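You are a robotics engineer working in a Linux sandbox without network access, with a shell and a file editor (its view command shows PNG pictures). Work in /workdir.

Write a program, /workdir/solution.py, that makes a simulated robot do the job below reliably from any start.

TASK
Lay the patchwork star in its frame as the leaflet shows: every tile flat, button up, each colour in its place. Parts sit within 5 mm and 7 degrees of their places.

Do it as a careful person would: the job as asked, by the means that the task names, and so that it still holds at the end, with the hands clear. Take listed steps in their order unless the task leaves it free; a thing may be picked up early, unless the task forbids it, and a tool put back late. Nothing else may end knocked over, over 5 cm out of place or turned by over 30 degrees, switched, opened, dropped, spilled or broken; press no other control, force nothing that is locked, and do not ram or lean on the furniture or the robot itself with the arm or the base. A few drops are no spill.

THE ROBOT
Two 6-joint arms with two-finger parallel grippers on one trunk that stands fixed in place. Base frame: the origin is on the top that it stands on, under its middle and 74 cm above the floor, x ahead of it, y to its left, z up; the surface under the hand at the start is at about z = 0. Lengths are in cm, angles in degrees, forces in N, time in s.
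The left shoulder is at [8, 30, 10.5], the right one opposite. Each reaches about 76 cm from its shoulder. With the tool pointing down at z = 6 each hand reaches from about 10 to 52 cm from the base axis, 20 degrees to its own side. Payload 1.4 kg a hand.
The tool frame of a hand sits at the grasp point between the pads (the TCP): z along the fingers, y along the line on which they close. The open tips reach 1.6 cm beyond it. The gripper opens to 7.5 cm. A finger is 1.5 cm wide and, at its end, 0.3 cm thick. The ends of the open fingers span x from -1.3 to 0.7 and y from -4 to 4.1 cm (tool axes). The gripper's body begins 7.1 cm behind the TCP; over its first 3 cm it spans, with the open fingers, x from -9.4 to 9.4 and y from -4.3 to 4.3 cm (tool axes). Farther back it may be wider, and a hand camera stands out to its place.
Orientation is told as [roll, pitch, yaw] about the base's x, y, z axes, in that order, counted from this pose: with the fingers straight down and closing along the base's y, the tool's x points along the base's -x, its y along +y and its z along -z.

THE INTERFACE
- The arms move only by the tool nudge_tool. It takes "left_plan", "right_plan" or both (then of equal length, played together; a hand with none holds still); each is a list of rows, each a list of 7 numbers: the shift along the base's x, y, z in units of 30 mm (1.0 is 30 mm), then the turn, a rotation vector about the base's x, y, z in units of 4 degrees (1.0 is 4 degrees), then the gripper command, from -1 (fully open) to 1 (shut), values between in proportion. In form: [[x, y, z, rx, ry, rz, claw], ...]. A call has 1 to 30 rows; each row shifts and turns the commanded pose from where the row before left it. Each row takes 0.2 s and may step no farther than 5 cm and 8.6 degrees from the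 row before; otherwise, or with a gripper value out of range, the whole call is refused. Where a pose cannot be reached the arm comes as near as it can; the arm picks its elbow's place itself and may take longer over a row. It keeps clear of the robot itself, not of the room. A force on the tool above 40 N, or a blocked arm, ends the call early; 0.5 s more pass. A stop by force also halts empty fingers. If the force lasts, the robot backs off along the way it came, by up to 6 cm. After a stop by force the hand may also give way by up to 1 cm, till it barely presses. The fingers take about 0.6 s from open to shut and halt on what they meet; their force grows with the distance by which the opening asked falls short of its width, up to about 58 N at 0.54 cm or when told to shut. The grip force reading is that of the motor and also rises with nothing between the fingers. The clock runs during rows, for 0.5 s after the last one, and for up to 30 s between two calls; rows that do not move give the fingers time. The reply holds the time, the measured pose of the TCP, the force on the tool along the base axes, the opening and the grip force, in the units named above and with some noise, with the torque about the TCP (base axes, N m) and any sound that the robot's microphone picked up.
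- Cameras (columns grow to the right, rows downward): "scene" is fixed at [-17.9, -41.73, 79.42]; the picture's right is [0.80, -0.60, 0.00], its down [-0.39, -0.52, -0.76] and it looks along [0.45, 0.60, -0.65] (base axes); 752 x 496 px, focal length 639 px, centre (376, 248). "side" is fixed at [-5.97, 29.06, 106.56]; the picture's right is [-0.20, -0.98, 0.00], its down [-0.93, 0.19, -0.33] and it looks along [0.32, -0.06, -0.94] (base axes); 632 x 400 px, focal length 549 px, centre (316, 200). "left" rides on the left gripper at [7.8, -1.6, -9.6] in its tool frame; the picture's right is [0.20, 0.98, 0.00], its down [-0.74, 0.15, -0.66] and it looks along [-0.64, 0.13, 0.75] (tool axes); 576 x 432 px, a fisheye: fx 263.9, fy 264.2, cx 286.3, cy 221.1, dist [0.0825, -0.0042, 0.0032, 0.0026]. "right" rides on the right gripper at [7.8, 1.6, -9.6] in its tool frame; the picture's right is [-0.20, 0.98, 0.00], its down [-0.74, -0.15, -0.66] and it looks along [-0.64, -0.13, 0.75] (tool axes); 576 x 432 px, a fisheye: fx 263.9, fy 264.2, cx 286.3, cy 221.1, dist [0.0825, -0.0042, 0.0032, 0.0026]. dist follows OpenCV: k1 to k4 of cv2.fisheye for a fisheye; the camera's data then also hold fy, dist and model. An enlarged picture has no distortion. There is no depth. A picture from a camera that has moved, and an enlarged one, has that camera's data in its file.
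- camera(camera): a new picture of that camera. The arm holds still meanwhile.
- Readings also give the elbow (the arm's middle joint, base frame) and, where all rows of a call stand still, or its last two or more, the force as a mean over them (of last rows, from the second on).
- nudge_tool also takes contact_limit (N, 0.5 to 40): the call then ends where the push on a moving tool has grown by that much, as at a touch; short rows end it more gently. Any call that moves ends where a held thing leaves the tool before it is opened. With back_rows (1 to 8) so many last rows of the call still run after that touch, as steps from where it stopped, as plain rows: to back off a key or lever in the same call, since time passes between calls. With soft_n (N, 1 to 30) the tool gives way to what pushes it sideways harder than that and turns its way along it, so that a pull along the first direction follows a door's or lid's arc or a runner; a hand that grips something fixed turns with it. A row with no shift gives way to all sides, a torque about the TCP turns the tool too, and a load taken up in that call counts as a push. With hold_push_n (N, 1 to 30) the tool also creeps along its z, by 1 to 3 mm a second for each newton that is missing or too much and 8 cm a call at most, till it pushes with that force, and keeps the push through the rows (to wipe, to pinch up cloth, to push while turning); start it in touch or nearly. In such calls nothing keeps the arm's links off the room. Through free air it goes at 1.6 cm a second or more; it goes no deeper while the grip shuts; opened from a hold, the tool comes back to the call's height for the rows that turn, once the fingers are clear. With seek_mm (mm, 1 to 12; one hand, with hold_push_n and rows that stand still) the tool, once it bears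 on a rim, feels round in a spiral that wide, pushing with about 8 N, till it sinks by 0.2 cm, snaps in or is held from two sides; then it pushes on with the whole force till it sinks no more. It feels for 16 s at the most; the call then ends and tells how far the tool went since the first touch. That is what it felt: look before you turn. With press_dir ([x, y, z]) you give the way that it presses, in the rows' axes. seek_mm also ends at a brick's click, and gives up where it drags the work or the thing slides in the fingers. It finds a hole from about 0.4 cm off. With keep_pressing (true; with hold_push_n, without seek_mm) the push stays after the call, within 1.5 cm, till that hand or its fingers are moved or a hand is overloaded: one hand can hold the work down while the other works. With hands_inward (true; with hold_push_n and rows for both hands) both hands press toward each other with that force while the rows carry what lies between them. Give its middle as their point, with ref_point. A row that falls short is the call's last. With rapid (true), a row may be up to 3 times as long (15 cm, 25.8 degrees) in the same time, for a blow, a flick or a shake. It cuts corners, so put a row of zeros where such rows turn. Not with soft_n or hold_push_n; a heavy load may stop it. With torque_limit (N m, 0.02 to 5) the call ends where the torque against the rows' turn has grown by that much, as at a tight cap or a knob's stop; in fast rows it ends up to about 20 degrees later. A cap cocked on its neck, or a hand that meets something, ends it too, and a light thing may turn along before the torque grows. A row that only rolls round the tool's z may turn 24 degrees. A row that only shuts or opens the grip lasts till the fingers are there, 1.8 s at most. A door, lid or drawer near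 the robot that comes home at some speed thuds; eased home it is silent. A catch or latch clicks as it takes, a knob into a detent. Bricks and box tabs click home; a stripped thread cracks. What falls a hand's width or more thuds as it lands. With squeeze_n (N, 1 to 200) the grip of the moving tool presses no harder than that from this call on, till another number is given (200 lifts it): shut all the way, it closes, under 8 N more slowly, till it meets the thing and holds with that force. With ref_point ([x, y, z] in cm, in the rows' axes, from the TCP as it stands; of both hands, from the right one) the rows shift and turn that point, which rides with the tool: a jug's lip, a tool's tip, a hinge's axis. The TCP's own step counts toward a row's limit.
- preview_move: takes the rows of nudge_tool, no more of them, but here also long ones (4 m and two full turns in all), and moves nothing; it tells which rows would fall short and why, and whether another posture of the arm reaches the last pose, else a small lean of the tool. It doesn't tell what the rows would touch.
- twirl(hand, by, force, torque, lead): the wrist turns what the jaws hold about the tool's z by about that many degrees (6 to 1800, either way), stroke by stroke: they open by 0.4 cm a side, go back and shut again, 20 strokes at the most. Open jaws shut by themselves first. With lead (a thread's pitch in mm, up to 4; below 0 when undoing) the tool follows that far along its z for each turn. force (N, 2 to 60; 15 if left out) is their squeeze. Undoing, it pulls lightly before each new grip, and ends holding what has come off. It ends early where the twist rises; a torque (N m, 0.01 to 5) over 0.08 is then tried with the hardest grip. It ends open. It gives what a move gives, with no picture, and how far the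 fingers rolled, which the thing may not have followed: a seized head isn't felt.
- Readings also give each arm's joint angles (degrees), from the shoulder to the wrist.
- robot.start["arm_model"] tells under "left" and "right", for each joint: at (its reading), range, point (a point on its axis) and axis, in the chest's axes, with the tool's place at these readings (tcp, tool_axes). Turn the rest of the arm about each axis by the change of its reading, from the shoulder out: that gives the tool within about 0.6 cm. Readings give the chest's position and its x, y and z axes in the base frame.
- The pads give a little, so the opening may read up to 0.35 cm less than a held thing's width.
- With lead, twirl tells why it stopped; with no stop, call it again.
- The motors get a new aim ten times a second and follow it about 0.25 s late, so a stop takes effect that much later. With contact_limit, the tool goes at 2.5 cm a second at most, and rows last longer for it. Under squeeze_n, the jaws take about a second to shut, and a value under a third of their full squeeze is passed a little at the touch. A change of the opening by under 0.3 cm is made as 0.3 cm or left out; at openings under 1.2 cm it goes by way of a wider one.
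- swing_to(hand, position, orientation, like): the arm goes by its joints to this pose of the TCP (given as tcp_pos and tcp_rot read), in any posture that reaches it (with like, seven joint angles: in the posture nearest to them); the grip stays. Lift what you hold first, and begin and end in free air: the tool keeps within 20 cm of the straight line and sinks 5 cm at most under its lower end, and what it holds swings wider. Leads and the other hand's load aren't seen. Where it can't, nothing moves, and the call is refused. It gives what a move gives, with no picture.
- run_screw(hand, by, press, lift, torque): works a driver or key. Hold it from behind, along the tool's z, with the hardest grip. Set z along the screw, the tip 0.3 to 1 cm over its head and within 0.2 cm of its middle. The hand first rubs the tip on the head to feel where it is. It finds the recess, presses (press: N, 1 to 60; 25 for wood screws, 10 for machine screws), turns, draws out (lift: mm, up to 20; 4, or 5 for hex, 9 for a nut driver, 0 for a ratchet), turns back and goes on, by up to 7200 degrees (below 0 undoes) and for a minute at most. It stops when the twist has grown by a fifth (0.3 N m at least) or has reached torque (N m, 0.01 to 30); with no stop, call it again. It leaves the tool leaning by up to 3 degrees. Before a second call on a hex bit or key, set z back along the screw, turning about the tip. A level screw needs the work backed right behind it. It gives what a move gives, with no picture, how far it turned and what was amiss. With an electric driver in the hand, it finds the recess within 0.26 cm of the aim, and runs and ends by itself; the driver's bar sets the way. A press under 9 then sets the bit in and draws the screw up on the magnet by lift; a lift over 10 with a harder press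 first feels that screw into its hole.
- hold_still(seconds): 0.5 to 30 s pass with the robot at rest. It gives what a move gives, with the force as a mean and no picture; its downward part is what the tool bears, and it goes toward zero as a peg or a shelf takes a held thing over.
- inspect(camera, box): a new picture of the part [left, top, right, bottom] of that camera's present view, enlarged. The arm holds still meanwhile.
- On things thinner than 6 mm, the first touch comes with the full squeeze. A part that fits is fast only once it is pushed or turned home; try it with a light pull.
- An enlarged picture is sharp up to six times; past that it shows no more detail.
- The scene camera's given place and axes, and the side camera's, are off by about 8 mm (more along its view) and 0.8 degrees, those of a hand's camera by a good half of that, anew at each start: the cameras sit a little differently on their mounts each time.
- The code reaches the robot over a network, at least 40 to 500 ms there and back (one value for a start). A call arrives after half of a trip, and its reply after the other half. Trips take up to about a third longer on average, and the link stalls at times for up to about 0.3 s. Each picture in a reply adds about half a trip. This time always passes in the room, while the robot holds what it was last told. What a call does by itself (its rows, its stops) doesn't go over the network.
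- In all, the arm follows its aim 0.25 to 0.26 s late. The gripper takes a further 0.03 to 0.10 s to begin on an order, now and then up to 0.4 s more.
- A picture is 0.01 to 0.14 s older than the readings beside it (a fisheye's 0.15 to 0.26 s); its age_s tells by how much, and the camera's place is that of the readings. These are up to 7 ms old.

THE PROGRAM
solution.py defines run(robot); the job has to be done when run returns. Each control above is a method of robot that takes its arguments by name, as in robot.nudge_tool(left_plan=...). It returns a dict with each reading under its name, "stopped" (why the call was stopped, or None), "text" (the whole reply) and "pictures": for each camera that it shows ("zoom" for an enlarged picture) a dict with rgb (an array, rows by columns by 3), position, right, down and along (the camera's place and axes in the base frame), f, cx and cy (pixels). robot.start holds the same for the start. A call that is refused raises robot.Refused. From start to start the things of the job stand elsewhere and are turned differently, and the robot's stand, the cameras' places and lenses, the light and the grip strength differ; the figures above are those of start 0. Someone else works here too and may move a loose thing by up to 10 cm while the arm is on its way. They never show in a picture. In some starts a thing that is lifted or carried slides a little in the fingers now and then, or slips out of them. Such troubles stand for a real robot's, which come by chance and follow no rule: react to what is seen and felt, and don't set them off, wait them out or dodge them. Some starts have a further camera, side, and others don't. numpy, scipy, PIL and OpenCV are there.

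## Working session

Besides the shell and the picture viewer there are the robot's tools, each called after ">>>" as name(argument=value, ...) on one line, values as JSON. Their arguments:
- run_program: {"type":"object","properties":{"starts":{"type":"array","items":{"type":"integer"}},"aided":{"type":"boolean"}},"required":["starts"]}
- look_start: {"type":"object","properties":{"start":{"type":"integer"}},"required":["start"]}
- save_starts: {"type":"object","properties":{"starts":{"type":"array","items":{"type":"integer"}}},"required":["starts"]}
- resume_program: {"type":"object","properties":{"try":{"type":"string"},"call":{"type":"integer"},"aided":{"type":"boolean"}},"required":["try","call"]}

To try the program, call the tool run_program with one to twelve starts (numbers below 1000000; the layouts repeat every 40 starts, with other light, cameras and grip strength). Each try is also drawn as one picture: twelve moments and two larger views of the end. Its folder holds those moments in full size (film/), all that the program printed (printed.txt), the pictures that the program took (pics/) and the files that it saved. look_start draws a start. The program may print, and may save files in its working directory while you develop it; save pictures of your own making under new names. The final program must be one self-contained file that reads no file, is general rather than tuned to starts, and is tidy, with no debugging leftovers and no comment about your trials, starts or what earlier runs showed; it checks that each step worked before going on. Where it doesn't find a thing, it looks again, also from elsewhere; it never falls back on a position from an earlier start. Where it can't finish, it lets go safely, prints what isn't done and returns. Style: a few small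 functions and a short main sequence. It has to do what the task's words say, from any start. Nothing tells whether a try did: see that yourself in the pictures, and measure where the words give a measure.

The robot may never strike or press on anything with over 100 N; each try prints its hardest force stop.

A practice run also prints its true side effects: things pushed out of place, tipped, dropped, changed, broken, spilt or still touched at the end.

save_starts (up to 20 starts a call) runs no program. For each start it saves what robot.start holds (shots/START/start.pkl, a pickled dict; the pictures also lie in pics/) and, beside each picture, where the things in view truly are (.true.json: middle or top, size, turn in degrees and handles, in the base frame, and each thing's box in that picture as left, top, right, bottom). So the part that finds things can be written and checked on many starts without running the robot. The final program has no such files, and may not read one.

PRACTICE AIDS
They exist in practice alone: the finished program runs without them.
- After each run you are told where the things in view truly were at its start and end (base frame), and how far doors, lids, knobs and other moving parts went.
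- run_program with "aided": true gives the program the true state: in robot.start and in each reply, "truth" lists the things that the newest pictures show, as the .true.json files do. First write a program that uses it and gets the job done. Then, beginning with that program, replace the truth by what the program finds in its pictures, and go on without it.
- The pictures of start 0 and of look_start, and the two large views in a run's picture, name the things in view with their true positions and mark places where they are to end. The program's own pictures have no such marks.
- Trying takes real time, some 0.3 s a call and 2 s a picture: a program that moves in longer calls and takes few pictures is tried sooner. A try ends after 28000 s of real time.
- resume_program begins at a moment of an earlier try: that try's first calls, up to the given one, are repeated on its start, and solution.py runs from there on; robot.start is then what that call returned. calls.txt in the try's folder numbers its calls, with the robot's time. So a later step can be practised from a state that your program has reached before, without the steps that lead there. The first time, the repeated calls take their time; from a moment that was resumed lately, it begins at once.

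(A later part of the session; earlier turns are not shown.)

```bash
cd /workdir; cat src/a_geo.py src/b_vis.py
```

```text
"""Lays the patchwork star tile by tile, in the leaflet's order, guided by the hand cameras."""
from contextlib import suppress
from itertools import product
from types import SimpleNamespace as Record

import cv2
import numpy as np
from numpy.linalg import inv, norm
from scipy.ndimage import gaussian_filter1d
from scipy.optimize import linear_sum_assignment
from scipy.spatial.transform import Rotation

# ---------------------------------------------------------------- poses (4 x 4; cm and degrees)


def shift(x=0, y=0, z=0):
    M = np.eye(4)
    M[:3, 3] = x, y, z
    return M


def turn(axis, angle):
    i, j = dict(x=(1, 2), y=(2, 0), z=(0, 1))[axis]
    c, s = np.cos(np.radians(angle)), np.sin(np.radians(angle))
    M = np.eye(4)
    M[[i, i, j, j], [i, j, i, j]] = c, -s, s, c
    return M


def flat(x, y, z, yaw):
    return shift(x, y, z) @ turn('z', yaw)


def from_vector(v):
    M = shift(*v[:3])
    M[:3, :3] = Rotation.from_rotvec(v[3:], degrees=True).as_matrix()
    return M


def to_vector(M):
    return np.r_[M[:3, 3], Rotation.from_matrix(M[:3, :3]).as_rotvec(degrees=True)]


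def yaw_of(M):
    return np.degrees(np.arctan2(M[1, 0] - M[0, 1], M[0, 0] + M[1, 1]))


def apart(A, B):
    return norm(A[:2, 3] - B[:2, 3])


def moved(M, points):
    return np.asarray(points) @ M[:3, :3].T + M[:3, 3]


def unit(v):
    return v / norm(v, axis=-1, keepdims=True)


def at_height(points, z):
    return np.c_[points, np.full(len(points), z)]


def square(half):
    return half * np.array([[1., -1], [1, 1], [-1, 1], [-1, -1]])


def sides(corners):
    return zip(corners, np.roll(corners, -1, 0))


def outside(corners, point):
    """How far a point lies beyond each side of a polygon."""
    return np.array([np.linalg.det([point[:2] - a, unit(b - a)]) for a, b in sides(corners)])


def circle(radius, n=12):
    angles = np.arange(n) * 2 * np.pi / n
    return radius * np.c_[np.cos(angles), np.sin(angles)]


# ---------------------------------------------------------------- the kit, as the leaflet shows it

INNER, OUTER, FLOOR, RIM = 9.0, 10.6, 1.2, 1.8
SEAM, THICK, BUTTON_RADIUS, BUTTON_TOP = 0.72, 0.9, 0.75, 2.4
POINT = np.array([[0, 0], [4.4, 0], [0, 4.4]]) - 1.29
SHAPE = dict(yellow=square(2.22), white=np.array([[-4.43, 1.83], [0, -2.6], [4.43, 1.83]]), red=POINT, blue=POINT,
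             pink=square(4.47))
SYMMETRY = dict(yellow=90, white=360, red=360, blue=360, pink=90, frame=90)

# Weights of red, green and blue that fall at a thing's rim, and at the seam from a tile's fabric to its wood.
TINT = dict(yellow=(0.6, 0.4, -0.4), white=(0.3, 0.2, 0.5), red=(1, -0.85, 0), blue=(-0.75, 0, 1),
            pink=(0.55, 0, 0.45), frame=(1, -1, -0.5), finger=(0, -1, 0))
SEAM_TINT = dict(yellow=(-1.66, 2, -0.34), white=(-1, 0, 1), red=(0, -1.5, 1.5), blue=(-0.5, -0.5, 1), pink=(0, -1.5, 1.5))

NOMINAL = dict(yellow=flat(6.75, 6.75, FLOOR, 0), white=flat(0, 7.14, FLOOR, 0), red=flat(-3.19, 5.81, FLOOR, 0),
               blue=flat(3.19, 5.81, FLOOR, 90), pink=flat(0, 0, FLOOR, 0))
SLOTS = {(kind, side): turn('z', 90 * side) @ pose
         for kind, pose in NOMINAL.items() for side in range(1 if kind == 'pink' else 4)}

# A tile comes down clear of its neighbours and is then slid outward, a little beyond its place, so
# that the middle stays as wide as it can be. The white one enters askew, the pink one corner first.
ROUTE = dict(
    yellow=[shift(-0.7, -0.7), shift(-0.25, -0.25), shift(0.2, 0.2, -0.1)],
    white=[shift(0, -0.25) @ turn('z', 20) @ shift(0, -1.83), shift(0, -1.5), shift(0, -0.4), shift(0, 0.25, -0.1)],
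    red=[shift(0.55, -1.3), shift(0.15, -0.4), shift(-0.15, 0.33, -0.1)],
    blue=[shift(-1.3, 0.55), shift(-0.4, 0.15), shift(0.33, -0.15, -0.1)],
    pink=[from_vector([-0.25, -0.25, 1, -3.5, 3.5, 0]), from_vector([0.25, 0.25, 1, -3.5, 3.5, 0]),
          shift(0.2, 0.2, 0.5), shift(0.1, 0.1, -0.15)])
# ---------------------------------------------------------------- seeing

EDGE_BIAS = 0.5

# How far a guess may be off, along and about its axes.
ROUGH, FINE = (1, 1, 0.8, 3, 3, 4), (0.3, 0.3, 0.15, 0.6, 0.6, 1)
LYING, ASKEW = (1, 1, 0.6, 2.5, 2.5, 8), (1, 1, 1, 12, 12, 12)


class Picture:
    """A hand camera's picture, with its pose and a mask of what shows the table."""

    def __init__(self, data):
        self.rgb = data['rgb'].astype(np.float32)
        self.focal = np.array([data['f'], data.get('fy', data['f'])])
        self.centre = np.array([data['cx'], data['cy']])
        self.fisheye = data['dist'] if data.get('model') == 'fisheye' else None
        axes = Rotation.from_matrix(np.transpose([data['right'], data['down'], data['along']]))
        self.pose = from_vector(np.r_[data['position'], axes.as_rotvec(degrees=True)])
        v, u = np.indices(self.rgb.shape[:2])
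        radius = np.hypot(u - self.centre[0], v - self.centre[1])
        self.clear = np.uint8(radius < (np.inf if self.fisheye is None else 1.15 * self.focal[0]))
        self.neighbours = []

    def project(self, points):
        P = moved(inv(self.pose), points)
        if self.fisheye is None:
            return P[..., :2] / np.maximum(P[..., 2:], 0.5) * self.focal + self.centre
        r = np.hypot(P[..., 0], P[..., 1]) + 1e-9
        t = np.minimum(np.arctan2(r, P[..., 2]), 1.4)
        bent = t * np.polyval([*self.fisheye[::-1], 1], t * t)
        return P[..., :2] * (bent / r)[..., None] * self.focal + self.centre

    def cover(self, mask, pose, corners):
        """Blanks out what a convex body with these corners hides."""
        points = moved(pose, (corners[:, None] + corners).reshape(-1, 3) / 2)
        cv2.fillConvexPoly(mask, cv2.convexHull(np.int32(np.round(self.project(points)))), 0)


def ground(half, grain, z):
    steps = np.arange(-half, half, 1 / grain)
    return np.stack(np.meshgrid(steps, steps, [z], indexing='ij'), -1)[:, :, 0]


def sample(image, uv):
    uv = uv.astype(np.float32)
    return cv2.remap(image, uv[..., 0], uv[..., 1], cv2.INTER_LINEAR)


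def prism(points, low, high):
    return np.vstack([at_height(points, low), at_height(points, high)])


def along(a, b, tint, margin=0.25):
    """Points on the edge from a to b, each with the edge's direction and the tint that is high on its left."""
    steps = np.linspace(margin, norm(b - a) - margin, int(4 * norm(b - a)))[:, None]
    return np.c_[a + steps * unit(b - a), np.tile([*unit(b - a), *tint], (len(steps), 1))]


def outline(pic, kind, pose, neighbours):
    """The sharp edges of a thing in this picture. Where a tile shows its side, that is the seam."""
    eye, edges = (inv(pose) @ pic.pose)[:3, 3], []
    if kind == 'frame':
        outer, inner = square(OUTER), square(INNER)[::-1]
        return ([along(*at_height(side, RIM), TINT[kind]) for side, d in zip(sides(outer), outside(outer, eye)) if d < 0.5]
                + [along(*at_height(side, FLOOR if d > 0 else RIM), TINT[kind])
                   for side, d in zip(sides(inner), outside(inner, eye))])
    for (a, b), d in zip(sides(SHAPE[kind]), outside(SHAPE[kind], eye)):
        before = [*((a + b) / 2 + 0.4 * unit(b - a)[::-1] * [1, -1]), 0.55]
        bare = (SEAM * d * pic.focal[0] / norm(eye - before) ** 2 > 4
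                and not any(fills(k, moved(inv(M) @ pose, before)) for k, M in neighbours))
        edges.append(along(*at_height([a, b], SEAM if bare else THICK), (SEAM_TINT if bare else TINT)[kind]))
    return edges


def fills(kind, point):
    """Whether a point, in a thing's own axes, lies within it."""
    if kind == 'frame':
        return point[2] < RIM + 0.2 and abs(point[:2]).max() > INNER
    return point[2] < THICK and outside(SHAPE[kind], point).max() < 0


def free_of(pic, tiles):
    """Masks of what these tiles leave in sight, and of what their buttons alone do."""
    beside, over = pic.clear.copy(), pic.clear.copy()
    for kind, pose in tiles:
        pic.cover(beside, pose, prism(SHAPE[kind] * 1.06, 0, THICK))
        pic.cover(over, pose, prism(circle(BUTTON_RADIUS), THICK, BUTTON_TOP))
    return beside & over, over


def find_edges(pic, masks, backing, points, ways, tints, reach):
    """Searches across each edge point for the sharpest fall of its tint."""
    uv = pic.project(points)
    tangent = (pic.project(points + 0.01 * ways) - uv) * 100
    normal = unit(tangent)[:, ::-1] * [-1, 1]
    scale = pic.focal[0] / norm(points - pic.pose[:3, 3], axis=1)
    span = np.maximum(reach * scale, 3)
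    steps = np.linspace(-1.5, 1.5, 31)
    line = uv[:, None] + (span[:, None] * steps)[..., None] * normal[:, None]
    tint = sum(sample(pic.rgb, line + s * tangent[:, None]) for s in (-0.16, -0.08, 0, 0.08, 0.16)) / 5
    fall = -gaussian_filter1d((tint * tints[:, None]).sum(2), 1.5, axis=1, order=1)
    free = np.where(backing[:, None], sample(masks[0], line), sample(masks[1], line)) > 0
    peak = (fall >= np.roll(fall, 1, 1)) & (fall >= np.roll(fall, -1, 1))
    best = 4 + (fall * peak * free * np.exp(-0.5 * steps ** 2))[:, 4:-4].argmax(1)
    a, b, c = (fall[np.arange(len(uv)), best + k] for k in (-1, 0, 1))
    offset = steps[best] + 0.1 * np.clip(0.5 * (c - a) / np.maximum(2 * b - a - c, 1e-6), -1, 1)
    return Record(uv=uv + (offset * span)[:, None] * normal, normal=normal, scale=scale, shown=free[:, 11:20].all(1),
                  found=(b > 1.5) & (b >= a) & (b >= c))


def fit(pic, kind, pose, slack, reach, riders=(), edges=None):
    """Fits a thing's pose, and the places of the tiles that ride on it, to the edges in a picture.

    slack tells how far the pose may be off along and about its axes, reach how far to search (cm).
    Gives the pose, the riders' poses and, for each thing, the share of each edge that shows and that fits.
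    """
    kinds = [kind] + [k for k, _ in riders]
    places = [np.eye(4)] + [M for _, M in riders]
    things = [(k, pose @ M) for k, M in zip(kinds, places)]
    edges = [edges] if edges else [outline(pic, *thing, things if riders else pic.neighbours) for thing in things]
    marks = [np.vstack(e) for e in edges]
    owner = np.repeat(np.arange(len(kinds)), [len(m) for m in marks])
    tints = np.vstack(marks)[:, 6:]
    slack = np.r_[slack, EDGE_BIAS, [0.12, 0.12, 2] * len(riders)]
    x = np.zeros(len(slack))

    def placed(x):
        return [M @ flat(a, b, 0, c) for M, (a, b, c) in zip(places, np.r_[0, 0, 0, x[7:]].reshape(-1, 3))]

    def points(x, ahead=0):
        local = [moved(M, m[:, :3] + ahead * m[:, 3:6]) for M, m in zip(placed(x), marks)]
        return moved(pose @ from_vector(x[:6]), np.vstack(local))

    for reach in np.geomspace(reach, 0.1, 5):
        masks = free_of(pic, [(k, pose @ from_vector(x[:6]) @ M) for k, M in zip(kinds, placed(x)) if k in SHAPE])
        seen = find_edges(pic, masks, (owner == 0) & bool(riders), points(x), points(x, 1) - points(x), tints, reach)

        def misses(x):
            pixels = ((pic.project(points(x)) - seen.uv) * seen.normal).sum(1) + x[6]
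            return pixels / np.hypot(0.04 * seen.scale, 0.9)

        miss, J = misses(x), np.zeros((len(owner), len(x)))
        for k in range(min(len(x), 10)):
            columns = [k] if k < 7 else np.arange(k, len(x), 3)
            nudged = x + 0.01 * np.isin(np.arange(len(x)), columns)
            J[np.arange(len(owner)), k if k < 7 else k + 3 * np.maximum(owner - 1, 0)] += (misses(nudged) - miss) * 100
        for width in reach * np.array([20, 10, 7, 5, 5]):
            weight = seen.shown * seen.found / (1 + (miss / width) ** 2)
            step = -np.linalg.solve(J.T * weight @ J + np.diag(slack ** -2.), J.T * weight @ miss + x / slack ** 2)
            x, miss = x + step, miss + J @ step
    good = seen.shown & seen.found & (abs(miss) < 1.3)
    cuts = np.cumsum([len(e) for thing in edges for e in thing])[:-1]
    shares = np.array([[s.mean(), g.mean()] for s, g in zip(np.split(seen.shown, cuts), np.split(good, cuts))])
    shares = np.split(shares, np.cumsum([len(thing) for thing in edges])[:-1])
    DEBUG.update(bias=x[6], seen=seen, good=good, miss=miss, owner=owner, uv=pic.project(points(x)), cuts=cuts)  # DEV
    return Record(pose=pose @ from_vector(x[:6]), riders=placed(x)[1:], shares=shares)


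def likeness(kind, rgb):
    """How much each pixel has the kind's colour."""
    r, g, b = np.moveaxis(np.log(rgb + 12), -1, 0)
    if kind == 'yellow':
        return np.clip(np.minimum(r, g) - b, 0, 0.5) + 0.5 * g
    if kind == 'white':
        return np.minimum(np.minimum(r, g), b)
    if kind == 'red':
        return np.clip(r - g - np.maximum(g - b, 0), 0, 0.7)
    if kind == 'blue':
        return np.clip(b - np.maximum(r, g), 0, 0.4)
    if kind == 'pink':
        return r + 0.5 * np.clip(r - g, -0.2, 0.3) - np.maximum(g - b, 0)
    return np.clip(np.minimum(r - g, 2 * (g - b) + 0.05), 0, 0.3)


def template(kind, yaw, grain):
    """Masks of the kind's shape, and of the shape with its surroundings, from above."""
    half = int(grain * (16.5 if kind == 'frame' else norm(SHAPE[kind], axis=1).max() + 1))
    size = (2 * half + 1,) * 2
    shape = np.zeros(np.multiply(size, 4), np.uint8)
    for corners, ink in [(square(OUTER), 255), (square(INNER), 0)] if kind == 'frame' else [(SHAPE[kind], 255)]:
        corners = (corners @ turn('z', yaw)[:2, :2].T)[:, ::-1]
        cv2.fillConvexPoly(shape, np.int32((corners * grain + half + 0.5) * 64 - 8), ink, shift=4)
    wide = cv2.dilate(shape, cv2.getStructuringElement(cv2.MORPH_ELLIPSE, (2 * int(grain * 3.6) + 1,) * 2))
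    return [np.float32(cv2.resize(m, size, interpolation=cv2.INTER_AREA)) / 255 for m in (shape, wide)]


def candidates(pic, kind, plane, spread):
    """Rough poses, best first, at which a thing on this plane and near its origin matches the picture."""
    grain, top, least, size = (1.5, RIM, 0.3, 16) if kind == 'frame' else (3, THICK, 0.5, 7)
    grid = ground(spread + size, grain, top)
    uv, eye = pic.project(moved(plane, grid)), (inv(plane) @ pic.pose)[:3, 3] - [0, 0, top]
    shown = sample(pic.clear, uv) * (norm(grid[..., :2] - eye[:2], axis=-1) < 2.5 * eye[2])
    value = likeness(kind, sample(cv2.GaussianBlur(pic.rgb, (0, 0), 0.07 * pic.focal[0] / max(eye[2], 8)), uv))
    value -= value.mean()
    sums = np.float32(np.dstack([shown, shown * value, shown * value ** 2]))
    best, yaws = np.zeros(shown.shape), np.zeros(shown.shape)
    for yaw in range(0, SYMMETRY[kind], 5 if kind in ('frame', 'pink') else 10):
        shape, wide = template(kind, yaw, grain)
        inside, total, _ = cv2.split(cv2.filter2D(sums, -1, shape, borderType=cv2.BORDER_CONSTANT))
        n, first, second = cv2.split(cv2.filter2D(sums, -1, wide, borderType=cv2.BORDER_CONSTANT) + 1e-3)
        spreads = (inside - inside ** 2 / n) * (second - first ** 2 / n + 0.03 ** 2 * n)
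        score = (total - inside * first / n) / np.sqrt(np.maximum(spreads, 1e-6))
        score *= (n > least * wide.sum()) & (inside > least * shape.sum())
        yaws[score > best] = yaw
        best = np.maximum(best, score)
    best *= norm(grid[..., :2], axis=-1) < spread
    peaks = np.argwhere((best == cv2.dilate(best, np.ones((9, 9)))) & (best > (0.35 if kind == 'frame' else 0.5)))
    peaks = sorted(peaks, key=lambda p: -best[tuple(p)])[:12]
    return [plane @ flat(*grid[i, j, :2], 0, yaws[i, j] - SYMMETRY[kind] * (yaws[i, j] > SYMMETRY[kind] / 2))
            for i, j in peaks]


def tile_quality(shares, spare=0):
    """How well a tile's worst edge fits, from 0 to 1. With one to spare, an edge may be lost in the light."""
    shown, good = shares.T
    doubt, needed = 0.35 * (1.3 - shown), 3 - spare
    fits = np.sort((good + doubt) / (shown + doubt))
    enough = shown.sum() > 0.4 * needed and (good > 0.15).sum() >= needed
    return enough * max(fits[0], spare * fits[1] * (0.6 if len(fits) == 3 else 0.8))


def frame_quality(shares):
    """The same for the frame with the tiles in it, taken as a whole."""
    shown, good = shares[0].sum(0) + sum(0.15 * tile.sum(0) for tile in shares[1:])
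    return (good > 1.3 and (shares[0][:, 1] > 0.15).sum() >= 2) * good / (shown + 0.05)


def frame_in(pic, known, riders, slack):
    """The fit of the frame to a picture, or None. The search begins at its known pose and then widens."""
    def guesses():
        if known is not None:
            yield known, slack, 0.5
            yield known, ROUGH, 1.2
            yield from ((shift(x, y) @ known, ROUGH, 1.2) for x, y in circle(1.5, 4))
        plane = flat(*pic.pose[:2, 3], 0, 0) if known is None else flat(*known[:2, 3], 0, yaw_of(known))
        yield from ((guess, ROUGH, reach) for guess in candidates(pic, 'frame', plane, 22) for reach in (1.2, 0.6))

    best, least = None, 0.75
    for guess, leeway, reach in guesses():
        found = fit(pic, 'frame', fit(pic, 'frame', guess, leeway, reach, riders).pose, leeway, 0.3, riders)
        DEV_fit(pic, 'frame', guess, found, frame_quality(found.shares))  # DEV
        if frame_quality(found.shares) > least:
            best, least = found, frame_quality(found.shares)
        if least > 0.85:
            break
    return best


def has_colour(pic, kind, pose):
    """Whether the fabric of the tile at this pose is of the kind's colour."""
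    points = np.vstack([np.linspace(a, b, 12) for a, b in sides(at_height(SHAPE[kind] * 0.8, THICK))])
    uv = pic.project(moved(pose, points))[None]
    colours = sample(pic.rgb, uv)[sample(pic.clear, uv) > 0]
    if not len(colours):
        return False
    r, g, b = np.median(np.log(colours + 12), axis=0)
    return dict(yellow=g - b > (0.12 if g < 5.5 else 0.02) and r - g < 0.3, white=abs(r - g) < 0.2 and abs(g - b) < 0.25,
                red=r - g > 0.4, blue=b - r > 0.25, pink=-0.1 < r - g < 0.7 and g - b < 0.2)[kind]


def tile_at(pic, kind, guess, slack=LYING, reach=0.6):
    """The tile that fits the picture near a guess, or None."""
    found = fit(pic, kind, guess, slack, reach)
    if pic.fisheye is None:
        found = fit(pic, kind, found.pose, slack, 0.2)
    score = tile_quality(found.shares[0], spare=int(pic.fisheye is None))
    DEV_fit(pic, kind, guess, found, score)  # DEV
    if score > 0.5 and (pic.fisheye is None or has_colour(pic, kind, found.pose)):
        return Record(kind=kind, pose=found.pose, score=score * found.shares[0][:, 0].mean())


def tiles_near(pic, kind, plane, spread, slack=LYING):
    """The tiles of a kind that lie around the plane's origin, best first."""
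    tiles = []
    found = [tile_at(pic, kind, guess, slack) for guess in candidates(pic, kind, plane, spread)]
    for tile in sorted(filter(None, found), key=lambda t: -t.score):
        if not any(overlap(tile, other) for other in tiles):
            tiles.append(tile)
    return tiles


def overlap(a, b):
    return apart(a.pose, b.pose) < (5.3 if 'pink' in (a.kind, b.kind) else 2.8)


def in_view(pic, points):
    """How well the picture would show a tile at each of these points, from 0 to 1."""
    shown = sample(cv2.erode(pic.clear, np.ones((31, 31)), borderValue=0), pic.project(points)[None])[0]
    return shown * np.exp(-(norm(points - pic.pose[:3, 3], axis=1) / 36) ** 9)


def bare_spots(pic, plane, radius):
    """The points round a plane's origin about which the picture shows a plain surface as far as the radius."""
    grid = moved(plane, ground(22, 3, 0))
    uv = pic.project(grid)
    steps = cv2.morphologyEx(np.log(sample(cv2.GaussianBlur(pic.rgb, (0, 0), 1.5), uv) + 12), cv2.MORPH_GRADIENT, None)
    plain = np.pad(np.uint8(steps.max(2) < 0.2) & sample(pic.clear, uv), 1)
    return grid[cv2.distanceTransform(plain, cv2.DIST_L2, 5)[1:-1, 1:-1] > 3 * radius]
```

```bash
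cd /workdir; cat src/c_hand.py src/d_arm.py
```

```text
def finger_edges(opening):
    """The fingers' silhouette in the tool's frame, as the hand camera sees it."""
    rim = np.array([[-3.24, 0.1, -1.49], [-2.03, 0.03, -0.07], [-0.54, 0, 1.55], [0.41, 0, 1.56], [0.62, 0.2, 1.63],
                    [0.58, 0.74, -1.16], [0.59, 1.52, -3.04]]) + [0, opening / 2, 0]
    edges = []
    for line in (rim[::-1], rim * [1, -1, 1]):
        edges += [along(a, b, TINT['finger'], 0.1) for a, b in zip(line, line[1:])]
    return edges


def cover_hand(pic, tool, opening):
    """Masks the fingers and the gripper's body."""
    rings = [(1.72, -0.7, 0.7, 0.32), (-1.1, -3.0, 0.7, 0.85), (-4.6, -5.5, 0.7, 2.5), (-7.1, -6.0, 0.7, 2.5)]
    for side, (low, high) in product((1, -1), zip(rings, rings[1:])):
        pic.cover(pic.clear, tool, np.array([(x, side * (opening / 2 + y), z) for z, back, front, wide in (low, high)
                                             for x in (back, front) for y in (-0.08, wide)]))
    if pic.fisheye is not None:
        pic.clear[int(pic.centre[1] + 0.4 * pic.focal[1]):] = 0


# ---------------------------------------------------------------- the arms

DOWN = np.diag([-1., 1, -1, 1])
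UPPER_ARM, FOREARM, LINK, SHOULDER = 26.4, 25.22, 7.4, 2.0
WRIST = shift(-4.4, 0, -16.62)
LOWEST, HIGHEST = np.array([-148, -80, 10, -160, -85, -118]), np.array([148, 110, 161, 11.7, 85, 118])
FRICTION = np.array([[-0.45, -1.55, -1.1, -1.1, -0.95, -0.8], [0.5, 1.1, 0.9, 1.1, 0.95, 0.75]])
NEAR_ENOUGH = np.array([0.05, 0.06, 0.07, 0.1, 0.12, 0.2])
WIDE, NARROW, CLEAR_HEIGHT, LOOKOUT = 7.5, 3.3, 8.0, 15.0

# The arm's own base, the mast and the other arm's base; how far the camera, the gripper's flanks and the wrist keep off.
POSTS = np.array([[6, 30], [0, 0], [6, -30]])
BERTHS = np.array([[8.5, 7.3, 7.3, 0], [9, 6, 6, 12], [14, 14, 14, 14]])


class Trouble(Exception):
    """A step did not work out as it should."""


class Arm:
    """One arm with its gripper and camera. Its joints trail their command, which therefore leads them."""

    def __init__(self, robot, side):
        self.robot, self.side, self.sign = robot, side, 1 if side == 'left' else -1
        self.base, self.tilt = shift(6, 30 * self.sign, 10.5), np.eye(4)
        self.read(robot.start)
        self.command, self.claw, self.lead = self.joints, -1, FRICTION.copy()
        self.mounts, self.mount, self.held, self.parked = [], None, None, False
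        self.view = self.develop(robot.start['pictures'][side])

    def read(self, reply):
        roll, pitch, yaw = reply[self.side + '_tcp_rot']
        reading = flat(*reply[self.side + '_tcp_pos'], yaw) @ turn('y', pitch) @ turn('x', roll) @ DOWN
        self.tool = self.swivel(reading, self.tilt)
        self.opening, self.joints = reply[self.side + '_gripper_width'], self.inverse(self.tool)
        self.posture = reply[self.side + '_joint angles']

    def facing(self, pose):
        """Level axes at a pose, with x pointing away from the arm's base."""
        x, y = pose[:2, 3] - self.base[:2, 3]
        return flat(*pose[:3, 3], np.degrees(np.arctan2(y, x)))

    def swivel(self, tool, rotation):
        pivot = self.facing(tool)
        return pivot @ rotation @ inv(pivot) @ tool

    def level(self, pose):
        """Learns from a thing that lies flat how the hand truly leans; gives the thing's corrected pose."""
        x, y, _ = np.degrees((inv(self.facing(self.tool)) @ pose)[:3, 2])
        before, self.tilt = self.tool, from_vector(to_vector(self.tilt) + [0, 0, 0, y, -x, 0])
        self.tool = self.forward(self.joints)
        return self.tool @ inv(before) @ pose

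    def reading(self, q):
        """The tool's pose as the robot reckons it."""
        return (self.base @ turn('z', q[0]) @ shift(SHOULDER) @ turn('y', q[1]) @ shift(z=UPPER_ARM) @ turn('y', q[2])
                @ shift(z=FOREARM) @ turn('y', q[3] - 90) @ shift(z=-LINK) @ turn('x', q[4]) @ turn('z', q[5])
                @ DOWN @ inv(WRIST))

    def forward(self, q):
        return self.swivel(self.reading(q), self.tilt)

    def inverse(self, tool):
        wrist = inv(self.base) @ self.swivel(tool, self.tilt.T) @ WRIST @ DOWN
        heading = np.arctan2(wrist[1, 3], wrist[0, 3])
        W = turn('z', -np.degrees(heading)) @ wrist
        lean = np.arctan2(-W[0, 2], W[2, 2])
        r, z = W[0, 3] - SHOULDER - LINK * np.sin(lean), W[2, 3] + LINK * np.cos(lean)
        elbow = np.arccos(np.clip((r * r + z * z - UPPER_ARM ** 2 - FOREARM ** 2) / (2 * UPPER_ARM * FOREARM), -1, 1))
        rise = np.arctan2(z, r) + np.arctan2(FOREARM * np.sin(elbow), UPPER_ARM + FOREARM * np.cos(elbow))
        return np.degrees([heading, np.pi / 2 - rise, elbow, rise - elbow - lean, -np.arcsin(W[1, 2]),
                           np.arctan2(W[1, 0], W[1, 1])])

    def solve(self, tool):
        """Joint angles for a pose; where the arm can't stretch or bend so far, the tool leans outward."""
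        for lean in np.arange(0, 60, 0.5):
            q = self.inverse(self.swivel(tool, turn('y', -lean)))
            if q[3] < HIGHEST[3] - 1.5 and q[2] > LOWEST[2] + 2:
                break
        return np.clip(q, LOWEST + 2, HIGHEST - 1.5)

    def reaches(self, tool):
        return mismatch(self.forward(self.solve(tool)), tool) < 0.2

    def strain(self, tool):
        """How awkward a pose is; infinite where the arm would have no room left to correct it."""
        q = self.inverse(tool)
        room = np.minimum(q - LOWEST, HIGHEST - q) - [5, 5, 2, 3.5, 5, 7]
        if room.min() < 0:
            return np.inf
        hand = moved(self.swivel(tool, self.tilt.T), [(7.8, -1.6 * self.sign, -9.6), (0, 4.5, -8), (0, -4.5, -8), WRIST[:3, 3]])
        gaps = (norm(hand[:, :2] - POSTS[:, None] * [1, self.sign], axis=2) - BERTHS).min(1)
        return ((q[5] / 110) ** 2 + (max(75 - q[2], 0) / 35) ** 3 + np.exp(-room[3] / 2) + np.exp(1 - gaps / 1.5).sum())

    def rows(self, path):
        poses = [self.reading(q) for q in path]
        return np.array([[*(b[:3, 3] - a[:3, 3]) / 3, *to_vector(b @ inv(a))[3:] / 4, self.claw]
                         for a, b in zip(poses, poses[1:])])

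    def is_clear(self, path):
        """Whether the robot can go through these joint angles without meeting itself."""
        rows = self.rows([self.command, *self.aims(path)[1::2]]).tolist()
        return self.robot.preview_move(**{self.side + '_plan': rows})['text'].startswith('every')

    def send(self, aims, pace=1.0, rest=2, **options):
        """Plays a line through these joint angles, more slowly at its end and near the arm's base."""
        rows = []
        for i, aim in enumerate(aims, 1):
            wary = i == len(aims) or min(apart(self.reading(q), self.base) for q in (self.command, aim)) < 18
            for n in range(1, 200):
                steps = self.rows(np.linspace(self.command, aim, n + 1))
                if (norm(steps[:, :3], axis=1).max() < min(pace, 0.4 if wary else 1)
                        and norm(steps[:, 3:6], axis=1).max() < min(3 * pace, 2)):
                    break
            rows, self.command = rows + steps.tolist(), aim
        rows += [[0.] * 6 + [float(self.claw)]] * rest
        for i in range(0, len(rows), 30):
            reply = self.robot.nudge_tool(**{self.side + '_plan': rows[i:i + 30]}, **options)
            self.read(reply)
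            DEV_move(self, reply)  # DEV
            behind = i + 30 >= len(rows) and abs(self.command - self.joints).max() > 7
            if reply['stopped'] or behind or 'out of reach' in reply['text']:
                self.recover('body' in reply['text'])
                raise Trouble(f"the {self.side} arm was held up ({reply['stopped']})")

    def recover(self, cramped):
        """After a stop the command is unknown: draws the hand clear and sets the command anew."""
        away = 0.8 * cramped * unit(min(self.tool[:2, 3] - POSTS, key=norm))
        rows = [[*(away * first), 0.5 * (self.tool[2, 3] < LOOKOUT + 2), 0, 0, 0, self.claw] for first in (1, 0.5, 0)]
        self.read(self.robot.nudge_tool(**{self.side + '_plan': np.array(rows).tolist()}))
        roll, pitch, yaw = Rotation.from_matrix((self.reading(self.joints) @ DOWN)[:3, :3]).as_euler('xyz', degrees=True)
        self.command = self.joints
        with suppress(self.robot.Refused):
            self.read(self.robot.swing_to(hand=self.side, position=self.tool[:3, 3].tolist(),
                                          orientation=[roll, pitch, yaw], like=self.posture))

    def load(self, q):
        """How much more friction each joint has in this posture: the shoulder's grows with the reach."""
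        reach = UPPER_ARM * np.sin(np.radians(q[1])) + FOREARM * np.sin(np.radians(q[1] + q[2]))
        return np.array([1, 0.1 + max(reach, 15) / 34, 1, 1, 1, 1])

    def aims(self, path):
        """Commands for the start and the end of each leg of a path: each joint is led by what its friction takes."""
        aims = []
        for start, end in zip([self.joints, *path], path):
            lead = np.select([end - start < -NEAR_ENOUGH, end - start > NEAR_ENOUGH], self.lead, self.lead.mean(0))
            aims += [start + 0.8 * lead * self.load(start), end + lead * self.load(end)]
        return np.clip(aims, LOWEST + 0.2, HIGHEST - 0.2)

    def drive(self, path, pace=1.0, learn=False):
        """Moves through these joint angles, and may learn each joint's friction from how far it trails."""
        way, self.parked = path[-1] - self.joints, False
        self.send(self.aims(path), pace)
        if learn:
            trail = (self.command - self.joints) / self.load(path[-1])
            self.lead += 0.35 * (trail - self.lead) * [way < -NEAR_ENOUGH, way > NEAR_ENOUGH]
            self.lead = np.clip(self.lead, FRICTION - 0.8, FRICTION + 0.8)

    def go(self, tool, within=0.1, tries=4, pace=0.5, learn=True):
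        """Goes straight to a nearby pose, and corrects till the readings agree."""
        q = self.solve(tool)
        for i in range(tries):
            if mismatch(self.tool, self.forward(q)) < within * 1.3 ** i:
                break
            self.drive([q], pace, learn)
        DEV_go(self, tool)  # DEV

    def route(self, tool, *further):
        """A clear way up, round the arm's own base and down to a pose in the air; None if there is none."""
        for farthest, lowest in ((70, CLEAR_HEIGHT), (22, LOOKOUT)):
            level = max(self.tool[2, 3], tool[2, 3], lowest)
            out, back = (self.solve(self.roomy(M, level, farthest)) for M in (self.tool, tool))
            arc = [self.forward(q) for q in np.linspace(out, back, 2 + int(abs(back - out)[:3].max() / 15))]
            path = [self.joints]
            for M in [shift(z=level - M[2, 3]) @ M for M in [self.tool, *arc, tool]] + [tool]:
                if mismatch(M, self.forward(path[-1])) > 0.4 and abs(self.solve(M) - path[-1]).max() > 0.8:
                    path.append(self.solve(M))
            path = path[1:] or [self.solve(tool)]
            if self.is_clear(path + [self.solve(M) for M in further]):
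                return path

    def roomy(self, tool, level, farthest):
        """The nearest pose at this level that is far enough out for the hand to turn."""
        reach = apart(tool, self.base)
        outward = unit(tool[:2, 3] - self.base[:2, 3]) * (np.clip(reach, 19, farthest) - reach)
        return shift(*outward, level - tool[2, 3]) @ tool

    def travel(self, tool):
        path = self.route(tool)
        if not path:
            raise Trouble(f'the {self.side} arm finds no clear way')
        self.drive(path)

    def aloft(self, heading, reach, roll=0, lean=0):
        """A pose high above all that stands on the table."""
        return flat(*self.base[:2, 3], LOOKOUT, heading) @ shift(reach) @ turn('y', -lean) @ turn('z', roll) @ DOWN

    def park(self):
        if not self.parked:
            self.travel(self.aloft(12 * self.sign, 22, lean=10))
            self.parked = True

    def ease(self):
        """Takes the lead out of the command, so that the arm presses on nothing."""
        self.send([self.joints + self.lead.mean(0) * self.load(self.joints)], rest=1)

    def grip(self, opening):
        self.claw = 1 - 2 * opening / WIDE
        if abs(self.opening - opening) > 0.6:
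            self.send([], rest=4 if opening else 7, squeeze_n=30)

    def develop(self, data):
        """A picture, placed by where it shows the open fingers and with the hand masked."""
        pic = Picture(data)
        if pic.fisheye is not None and self.opening > WIDE - 0.3 or self.mount is None:
            fingers = Picture(data)
            fingers.pose = inv(self.reading(self.joints)) @ pic.pose
            fingers.rgb = 60 * np.log(np.clip(pic.rgb, 20, 140))
            found = fit(fingers, 'finger', np.eye(4), [0.5] * 3 + [0.4] * 3, 1.2, edges=finger_edges(self.opening))
            self.mounts.append(to_vector(inv(found.pose) @ fingers.pose))
            self.mount = from_vector(np.median(self.mounts, axis=0))
            grey = np.median(pic.rgb[375:400, 240:330], axis=(0, 1))
            self.balance = grey.mean() / grey
        pic.arm, pic.pose, pic.rgb = self, self.tool @ self.mount, np.float32(pic.rgb * self.balance)
        cover_hand(pic, self.tool, self.opening)
        DEV_pic(self, data, pic)  # DEV
        return pic

    def look(self):
        self.view = self.develop(self.robot.camera(camera=self.side)['pictures'][self.side])
        return self.view

    def zoom(self, kind, pose, neighbours, margin=22):
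        """An enlarged picture of the tile at this pose."""
        uv = self.view.project(moved(self.view.pose @ inv(self.tool @ self.mount) @ pose, at_height(SHAPE[kind], THICK)))
        half = min(np.ptp(uv, axis=0).max() / 2 + margin, 210)
        u, v = np.clip((uv.min(0) + uv.max(0)) / 2, half, np.array(self.view.clear.shape[::-1]) - half)
        box = [int(u - half), int(v - half), int(u + half), int(v + half)]
        pic = self.develop(self.robot.inspect(camera=self.side, box=box)['pictures']['zoom'])
        pic.neighbours = neighbours
        return pic


def mismatch(A, B):
    """The distance between two poses, with their turn counted at a tile's rim."""
    v = to_vector(inv(A) @ B)
    return np.hypot(norm(v[:3]), 0.06 * norm(v[3:]))
```

```bash
cd /workdir; sed -n 1,270p src/e_task.py
```

```text
# ---------------------------------------------------------------- the table

FARTHEST, SIDEWAYS = 51.5, 42


def shortfall(slot, pose):
    """How far a tile, at this pose in the frame, could still be pushed home."""
    return -(inv(SLOTS[slot]) @ pose)[:2, 3] @ unit(ROUTE[slot[0]][-1][:2, 3]) * (slot[0] != 'pink')


def in_place(slot, pose):
    error = inv(SLOTS[slot]) @ pose
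    return norm(error[:2, 3]) < 0.42 and abs(yaw_of(error)) < 5


class Table:
    """What is known of the frame, of the tiles laid in it and of the loose ones."""

    def __init__(self, robot):
        self.arms = [Arm(robot, 'left'), Arm(robot, 'right')]
        self.frame, self.sightings, self.laid, self.loose, self.mirages, self.sources = None, {}, {}, [], [], {}
        self.busy, self.sought, self.shunned, self.relayed, self.jammed = self.arms[0], set(), [], False, False
        self.spots = np.array([(x, y, 0.) for x, y in product(range(-3, 52, 3), range(-78, 80, 3))
                               if norm(POSTS - [x, y], axis=1).min() > 7])
        self.unseen, self.lookouts = np.ones(len(self.spots)), []

    def use(self, arm):
        """Parks the other arm, and takes the frame to be where this one saw it."""
        for other in self.arms:
            if other is not arm:
                other.park()
        self.busy, self.frame = arm, self.sightings.get(arm, self.frame)
        return arm

    def nearest_arm(self, pose):
        return min(self.arms, key=lambda arm: apart(arm.base, pose))

    def open_slots(self, kind):
        return [slot for slot in SLOTS if slot[0] == kind and slot not in self.laid]

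    def known(self, kind):
        """The loose tiles of a kind: the surest ones, as many as are still to be laid."""
        tiles = sorted((tile for tile in self.loose if tile.kind == kind), key=lambda tile: -tile.score)
        return tiles[:len(self.open_slots(kind))]

    def quilt(self):
        """The frame and the laid tiles, each with its pose."""
        return [('frame', self.frame)] + [(slot[0], self.frame @ pose) for slot, pose in self.laid.items()]

    def look_from(self, arm, tool):
        """A picture from a pose in the air; None if the arm can't get there."""
        path = self.use(arm).route(tool)
        if path:
            arm.claw = -1
            arm.drive(path)
            return arm.look()

    def look_over(self, spot, roll=0, arm=None):
        arm = arm or self.nearest_arm(spot)
        return self.look_from(arm, arm.aloft(yaw_of(arm.facing(spot)), np.clip(apart(arm.base, spot), 18, 38), roll))

    def look_round(self, centre, radius):
        """A picture from the lookout that shows most of what is still unseen round a place."""
        wanted = self.unseen * np.exp(-norm(self.spots - centre[:3, 3], axis=1) / radius)
        for _ in range(20):
            best = max(self.lookouts, key=lambda at: at.shows @ wanted * (1.2 if at.arm is self.busy else 1))
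            best.shows *= 0.3
            pic = self.look_from(best.arm, best.tool)
            DEV_log('lookout', best.arm.side, best.tool[:2, 3], best.arm.inverse(best.tool)[[0, 5]], bool(pic))  # DEV
            if pic:
                return pic
        raise Trouble('no lookout can be reached')

    def see_frame(self, pic, slack=ROUGH):
        """Finds the frame and the laid tiles in a picture; gives how much of each of these tiles shows, and fits."""
        found = frame_in(pic, self.frame, [(slot[0], pose) for slot, pose in self.laid.items()], slack)
        if found is None:
            raise Trouble('the frame is not to be seen')
        if self.sightings and apart(found.pose, self.frame) > 4:
            self.sightings.clear()
        self.frame = pic.arm.level(found.pose)
        pic.pose = self.frame @ inv(found.pose) @ pic.pose
        DEV_log('frame', pic.arm.side, to_vector(self.frame), frame_quality(found.shares), 'tilt', to_vector(pic.arm.tilt)[3:5])  # DEV
        for slot, pose, shares in zip(list(self.laid), found.riders, found.shares[1:]):
            if tile_quality(shares) > 0.65:
                self.laid[slot] = pose
        return {slot: shares.mean(0) for slot, shares in zip(self.laid, found.shares[1:])}

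    def strike(self, slot):
        """Counts a laid tile as loose again."""
        self.loose.append(Record(kind=slot[0], pose=self.frame @ self.laid.pop(slot), score=1))

    def review(self, pic, play=0.25):
        """Strikes those tiles that the picture does not show in their places."""
        for slot, (shown, good) in self.see_frame(pic).items():
            pose = self.laid[slot]
            if shown > 0.6 and (good < 0.45 * shown or shortfall(slot, pose) > play or not in_place(slot, pose)):
                DEV_log('STRUCK', slot, shown, good, to_vector(inv(SLOTS[slot]) @ pose))  # DEV
                self.strike(slot)
        self.sightings[pic.arm] = self.frame
        DEV_log('laid', *[f'{k[0]}{i}:{shortfall((k, i), M):.2f}' for (k, i), M in self.laid.items()])  # DEV

    def find_frame(self, play=0.25, roll=0, arm=None):
        """Looks for the frame from above, first where it was last seen, and reviews what lies in it."""
        views = [] if self.frame is None else [(self.frame, roll, arm), (self.frame, 30)]
        for view in views + [(shift(x, y), 0) for x, y in product((32, 22, 40), (8, -8, 24, -24))]:
            pic = self.look_over(*view)
            if pic:
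                with suppress(Trouble):
                    self.review(pic, play)
                    return self.note_tiles(pic)
        raise Trouble('the frame is not to be found')

    def examine(self, most_tilt):
        """Looks closely at each laid tile, from two sides, and strikes those that do not lie flat."""
        for roll in (-45, 45):
            self.find_frame(roll=roll)
            for slot, pose in list(self.laid.items()):
                pic = self.busy.zoom(slot[0], self.frame @ pose, self.quilt(), 12)
                tile = tile_at(pic, slot[0], self.frame @ pose, (0.2, 0.2, 0.15, 4, 4, 2), 0.4)
                DEV_log('examine', slot, *((to_vector(inv(self.frame @ SLOTS[slot]) @ tile.pose), tile.score) if tile else ()))  # DEV
                if tile and tile.score > 0.7 and tile.pose[2, 2] < np.cos(np.radians(most_tilt)):
                    DEV_log('STRUCK', slot, 'tilted')  # DEV
                    self.strike(slot)

    def survey(self):
        """Shows the frame to both hands, so that each learns how it leans, and lists the lookouts round it."""
        self.find_frame()
        for arm in sorted(self.arms, key=lambda arm: -apart(arm.base, self.frame)):
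            pic = self.look_over(self.frame, arm=arm)
            if pic:
                with suppress(Trouble):
                    self.see_frame(pic)
                    self.note_tiles(pic)
            for heading, (reach, lean), roll in product(range(-75, 76, 15), ((19, -20), (26, 0), (34, 0)), (-40, 0, 40)):
                tool = arm.aloft(heading, reach, roll, lean)
                if abs(tool[1, 3] - self.frame[1, 3]) < SIDEWAYS and norm(tool[:2, 3]) > 21:
                    shows = in_view(arm.view, moved(arm.view.pose @ inv(tool @ arm.mount), self.spots))
                    self.lookouts.append(Record(arm=arm, tool=tool, shows=shows))

    def note_tiles(self, pic, slack=LYING):
        """Brings the list of loose tiles up to date with a picture."""
        below = flat(*(pic.pose[:2, 3] + 10 * pic.pose[:2, 2]), 0.4, 0)
        pic.neighbours = self.quilt()[1:]
        self.unseen *= 1 - 0.9 * in_view(pic, self.spots)
        self.loose = [tile for tile in self.loose if tile.score == 1 or in_view(pic, tile.pose[None, :3, 3])[0] < 0.7
                      or tile_at(pic, tile.kind, tile.pose)]
        for kind in filter(self.open_slots, NOMINAL):
            for tile in tiles_near(pic, kind, below, 24, slack):
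                rivals = [other for other in self.loose + self.mirages if overlap(tile, other)]
                if (tile.pose[0, 3] < FARTHEST and tile.pose[2, 2] > 0.85
                        and tile.score > max([0.55 if slack is LYING else 0.4] + [other.score for other in rivals])
                        and not any(apart(pose, tile.pose) < 3 for k, pose in self.quilt() if k == kind)):
                    self.loose = [other for other in self.loose if not overlap(tile, other)] + [tile]

    def search(self, kind):
        """Looks over the table, from the frame outward: at first for all tiles of a kind, then for any."""
        thorough, self.sought = 8 * (kind not in self.sought), self.sought | {kind}
        for i in range(24):
            if len(self.known(kind)) >= (len(self.open_slots(kind)) if i < thorough else 1):
                return
            self.note_tiles(self.look_round(self.frame, 20), LYING if i < 14 else ASKEW)
            DEV_log('search', [len(self.known(k)) for k in NOMINAL])  # DEV
        if not self.known(kind):
            self.unseen[:] = 1
            raise Trouble(f'no {kind} tile is to be found')

    def bare_spot(self, arms, radius):
        """A free place that both of these arms reach with ease: the frame's middle, or else on the table near it."""
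        def unease(points):
            reach = np.array([norm(points[:, :2] - arm.base[:2, 3], axis=1) for arm in arms])
            beside = abs(moved(inv(self.frame), points)[:, :2]).max(1)
            barred = (beside < OUTER + radius) | (beside > 30) | (reach.min(0) < 20) | (norm(points, axis=1) < 16)
            return reach.max(0) + 100 * (barred | (points[:, 0] < 8))

        if radius < 7 and max(apart(arm.base, self.frame) for arm in arms) < 45:
            return self.frame @ shift(z=FLOOR)
        spots = self.spots
        for _ in range(4):
            spot = shift(*spots[unease(spots).argmin()])
            pic = self.look_over(spot)
            bare = bare_spots(pic, spot, radius) if pic else []
            if len(bare) and unease(bare).min() < 48:
                return shift(*bare[unease(bare).argmin()])
            spots = spots[norm(spots - spot[:3, 3], axis=1) > 14]


# ---------------------------------------------------------------- planning

HOVER = shift(z=4.6)
LEANS, YAWS = np.array(list(product((0, 8, 16, 24, -15, -30), range(0, 360, 15)))).T
GRIPS = [flat(0, 0, 1.8 + 0.012 * max(lean, 0), yaw) @ turn('y', -lean) @ DOWN @ shift(0.3, 0, -0.95)
         for lean, yaw in zip(LEANS, YAWS)]
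GRIP_COSTS, DETOUR = np.where(LEANS > 0, LEANS ** 2 / 200, -LEANS / 12), 2.5


def strains(arms, poses):
    """For each arm and grip, how awkward it is to hold a tile at all of these poses."""
    return np.array([[max(arm.strain(pose @ grip) for pose in poses) if apart(arm.base, poses[0]) < 62 else np.inf
                      for grip in GRIPS] for arm in arms])


def slot_strains(table, slot):
    """The same for laying a tile. Fingers that lean inward would touch the buttons beside it."""
    route = [table.frame @ SLOTS[slot] @ step for step in ROUTE[slot[0]]]
    return 1.5 * strains(table.arms, [shift(z=1) @ route[0], route[-1]]) + np.where(LEANS < 0, np.inf, 0)


def turns_of(kind, pose):
    """The poses in which a tile looks the same."""
    return [pose @ turn('z', angle) for angle in range(0, 360, SYMMETRY[kind])]


def pick_costs(arms, kind, pose):
    return np.array([strains(arms, [shift(z=0.3) @ M]) + GRIP_COSTS for M in turns_of(kind, pose)])


def choose(table, tile, costs, most=50, margin=0.8):
    """The cheapest way of taking a tile that keeps the robot clear of itself; None if there is none."""
    tried = []
    for index in np.argsort(costs, axis=None)[:(costs < most).sum()]:
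        way, side, grip = np.unravel_index(index, costs.shape)
        arm, start = table.arms[side], turns_of(tile.kind, tile.pose)[way]
        tool = start @ GRIPS[grip]
        if len(tried) < 40 and not any(arm is other and mismatch(tool, M) < near for other, M, near in tried + table.shunned):
            tried.append((arm, tool, 0.01))
            around = [shift(*point) @ tool for point in prism(circle(margin, 4), 4.6, 0)]
            table.use(arm).grip(NARROW)
            if arm.route(HOVER @ tool, *around):
                DEV_log('plan', arm.side, costs.flat[index], 'tried', len(tried), 'lean', LEANS[grip], to_vector(start)[[0, 1, 2, 5]], arm.inverse(tool)[3:])  # DEV
                return Record(tile=tile, arm=arm, start=start, grip=GRIPS[grip], index=(side, grip), slot=None)


def relay(table, tile, picks, slot, ends):
    """A move that puts a tile on a bare spot from which it can be laid with ease; None if there is none."""
    arms = [table.nearest_arm(pose) for pose in (tile.pose, table.frame @ SLOTS[slot])]
    spot = table.bare_spot(arms, norm(SHAPE[tile.kind], axis=1).max() + 1.2)
    if spot is not None:
        stops = [spot @ turn('z', yaw) for yaw in range(0, 360, 45)]
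        costs = np.array([strains(table.arms, [stop]) for stop in stops])
        costs += (costs + GRIP_COSTS + ends).min(axis=(1, 2), keepdims=True)
        move = choose(table, tile, picks + costs.min(0)) or choose(table, tile, picks + costs.min(0), margin=0.1)
        if move:
            move.stop = stops[costs[:, move.index[0], move.index[1]].argmin()]
        return move


def plan(table, kind):
    """Shares the open slots of a kind among its loose tiles, and gives the move to be made next."""
    tiles, slots = table.known(kind), table.open_slots(kind)
    for tile, slot in product(tiles, slots):
        there = [mismatch(pose, table.frame @ SLOTS[slot]) < 1.2 for pose in turns_of(kind, tile.pose)]
        if any(there):
            costs = pick_costs(table.arms, kind, tile.pose) + slot_strains(table, slot)
            move = choose(table, tile, np.where(np.reshape(there, (-1, 1, 1)), costs, np.inf))
            if move:
                move.slot = slot
                return move
    picks = [pick_costs(table.arms, kind, tile.pose) for tile in tiles]
    ends = [slot_strains(table, slot) for slot in slots]
    least = np.add.outer([min(pick.min(), 50) for pick in picks], [min((end + GRIP_COSTS).min(), 50) for end in ends])
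    excess = np.minimum([[(pick + end).min() for end in ends] for pick in picks] - least, DETOUR + 1)
    i, j = min(zip(*linear_sum_assignment(excess)),
               key=lambda pair: (apart(tiles[pair[0]].pose, table.frame) > 13, excess[pair]))
    move = choose(table, tiles[i], picks[i] + ends[j], 50 if table.relayed else least[i, j] + DETOUR)
    if not move:
        move = relay(table, tiles[i], picks[i], slots[j], ends[j])
        if move:
            return move
```

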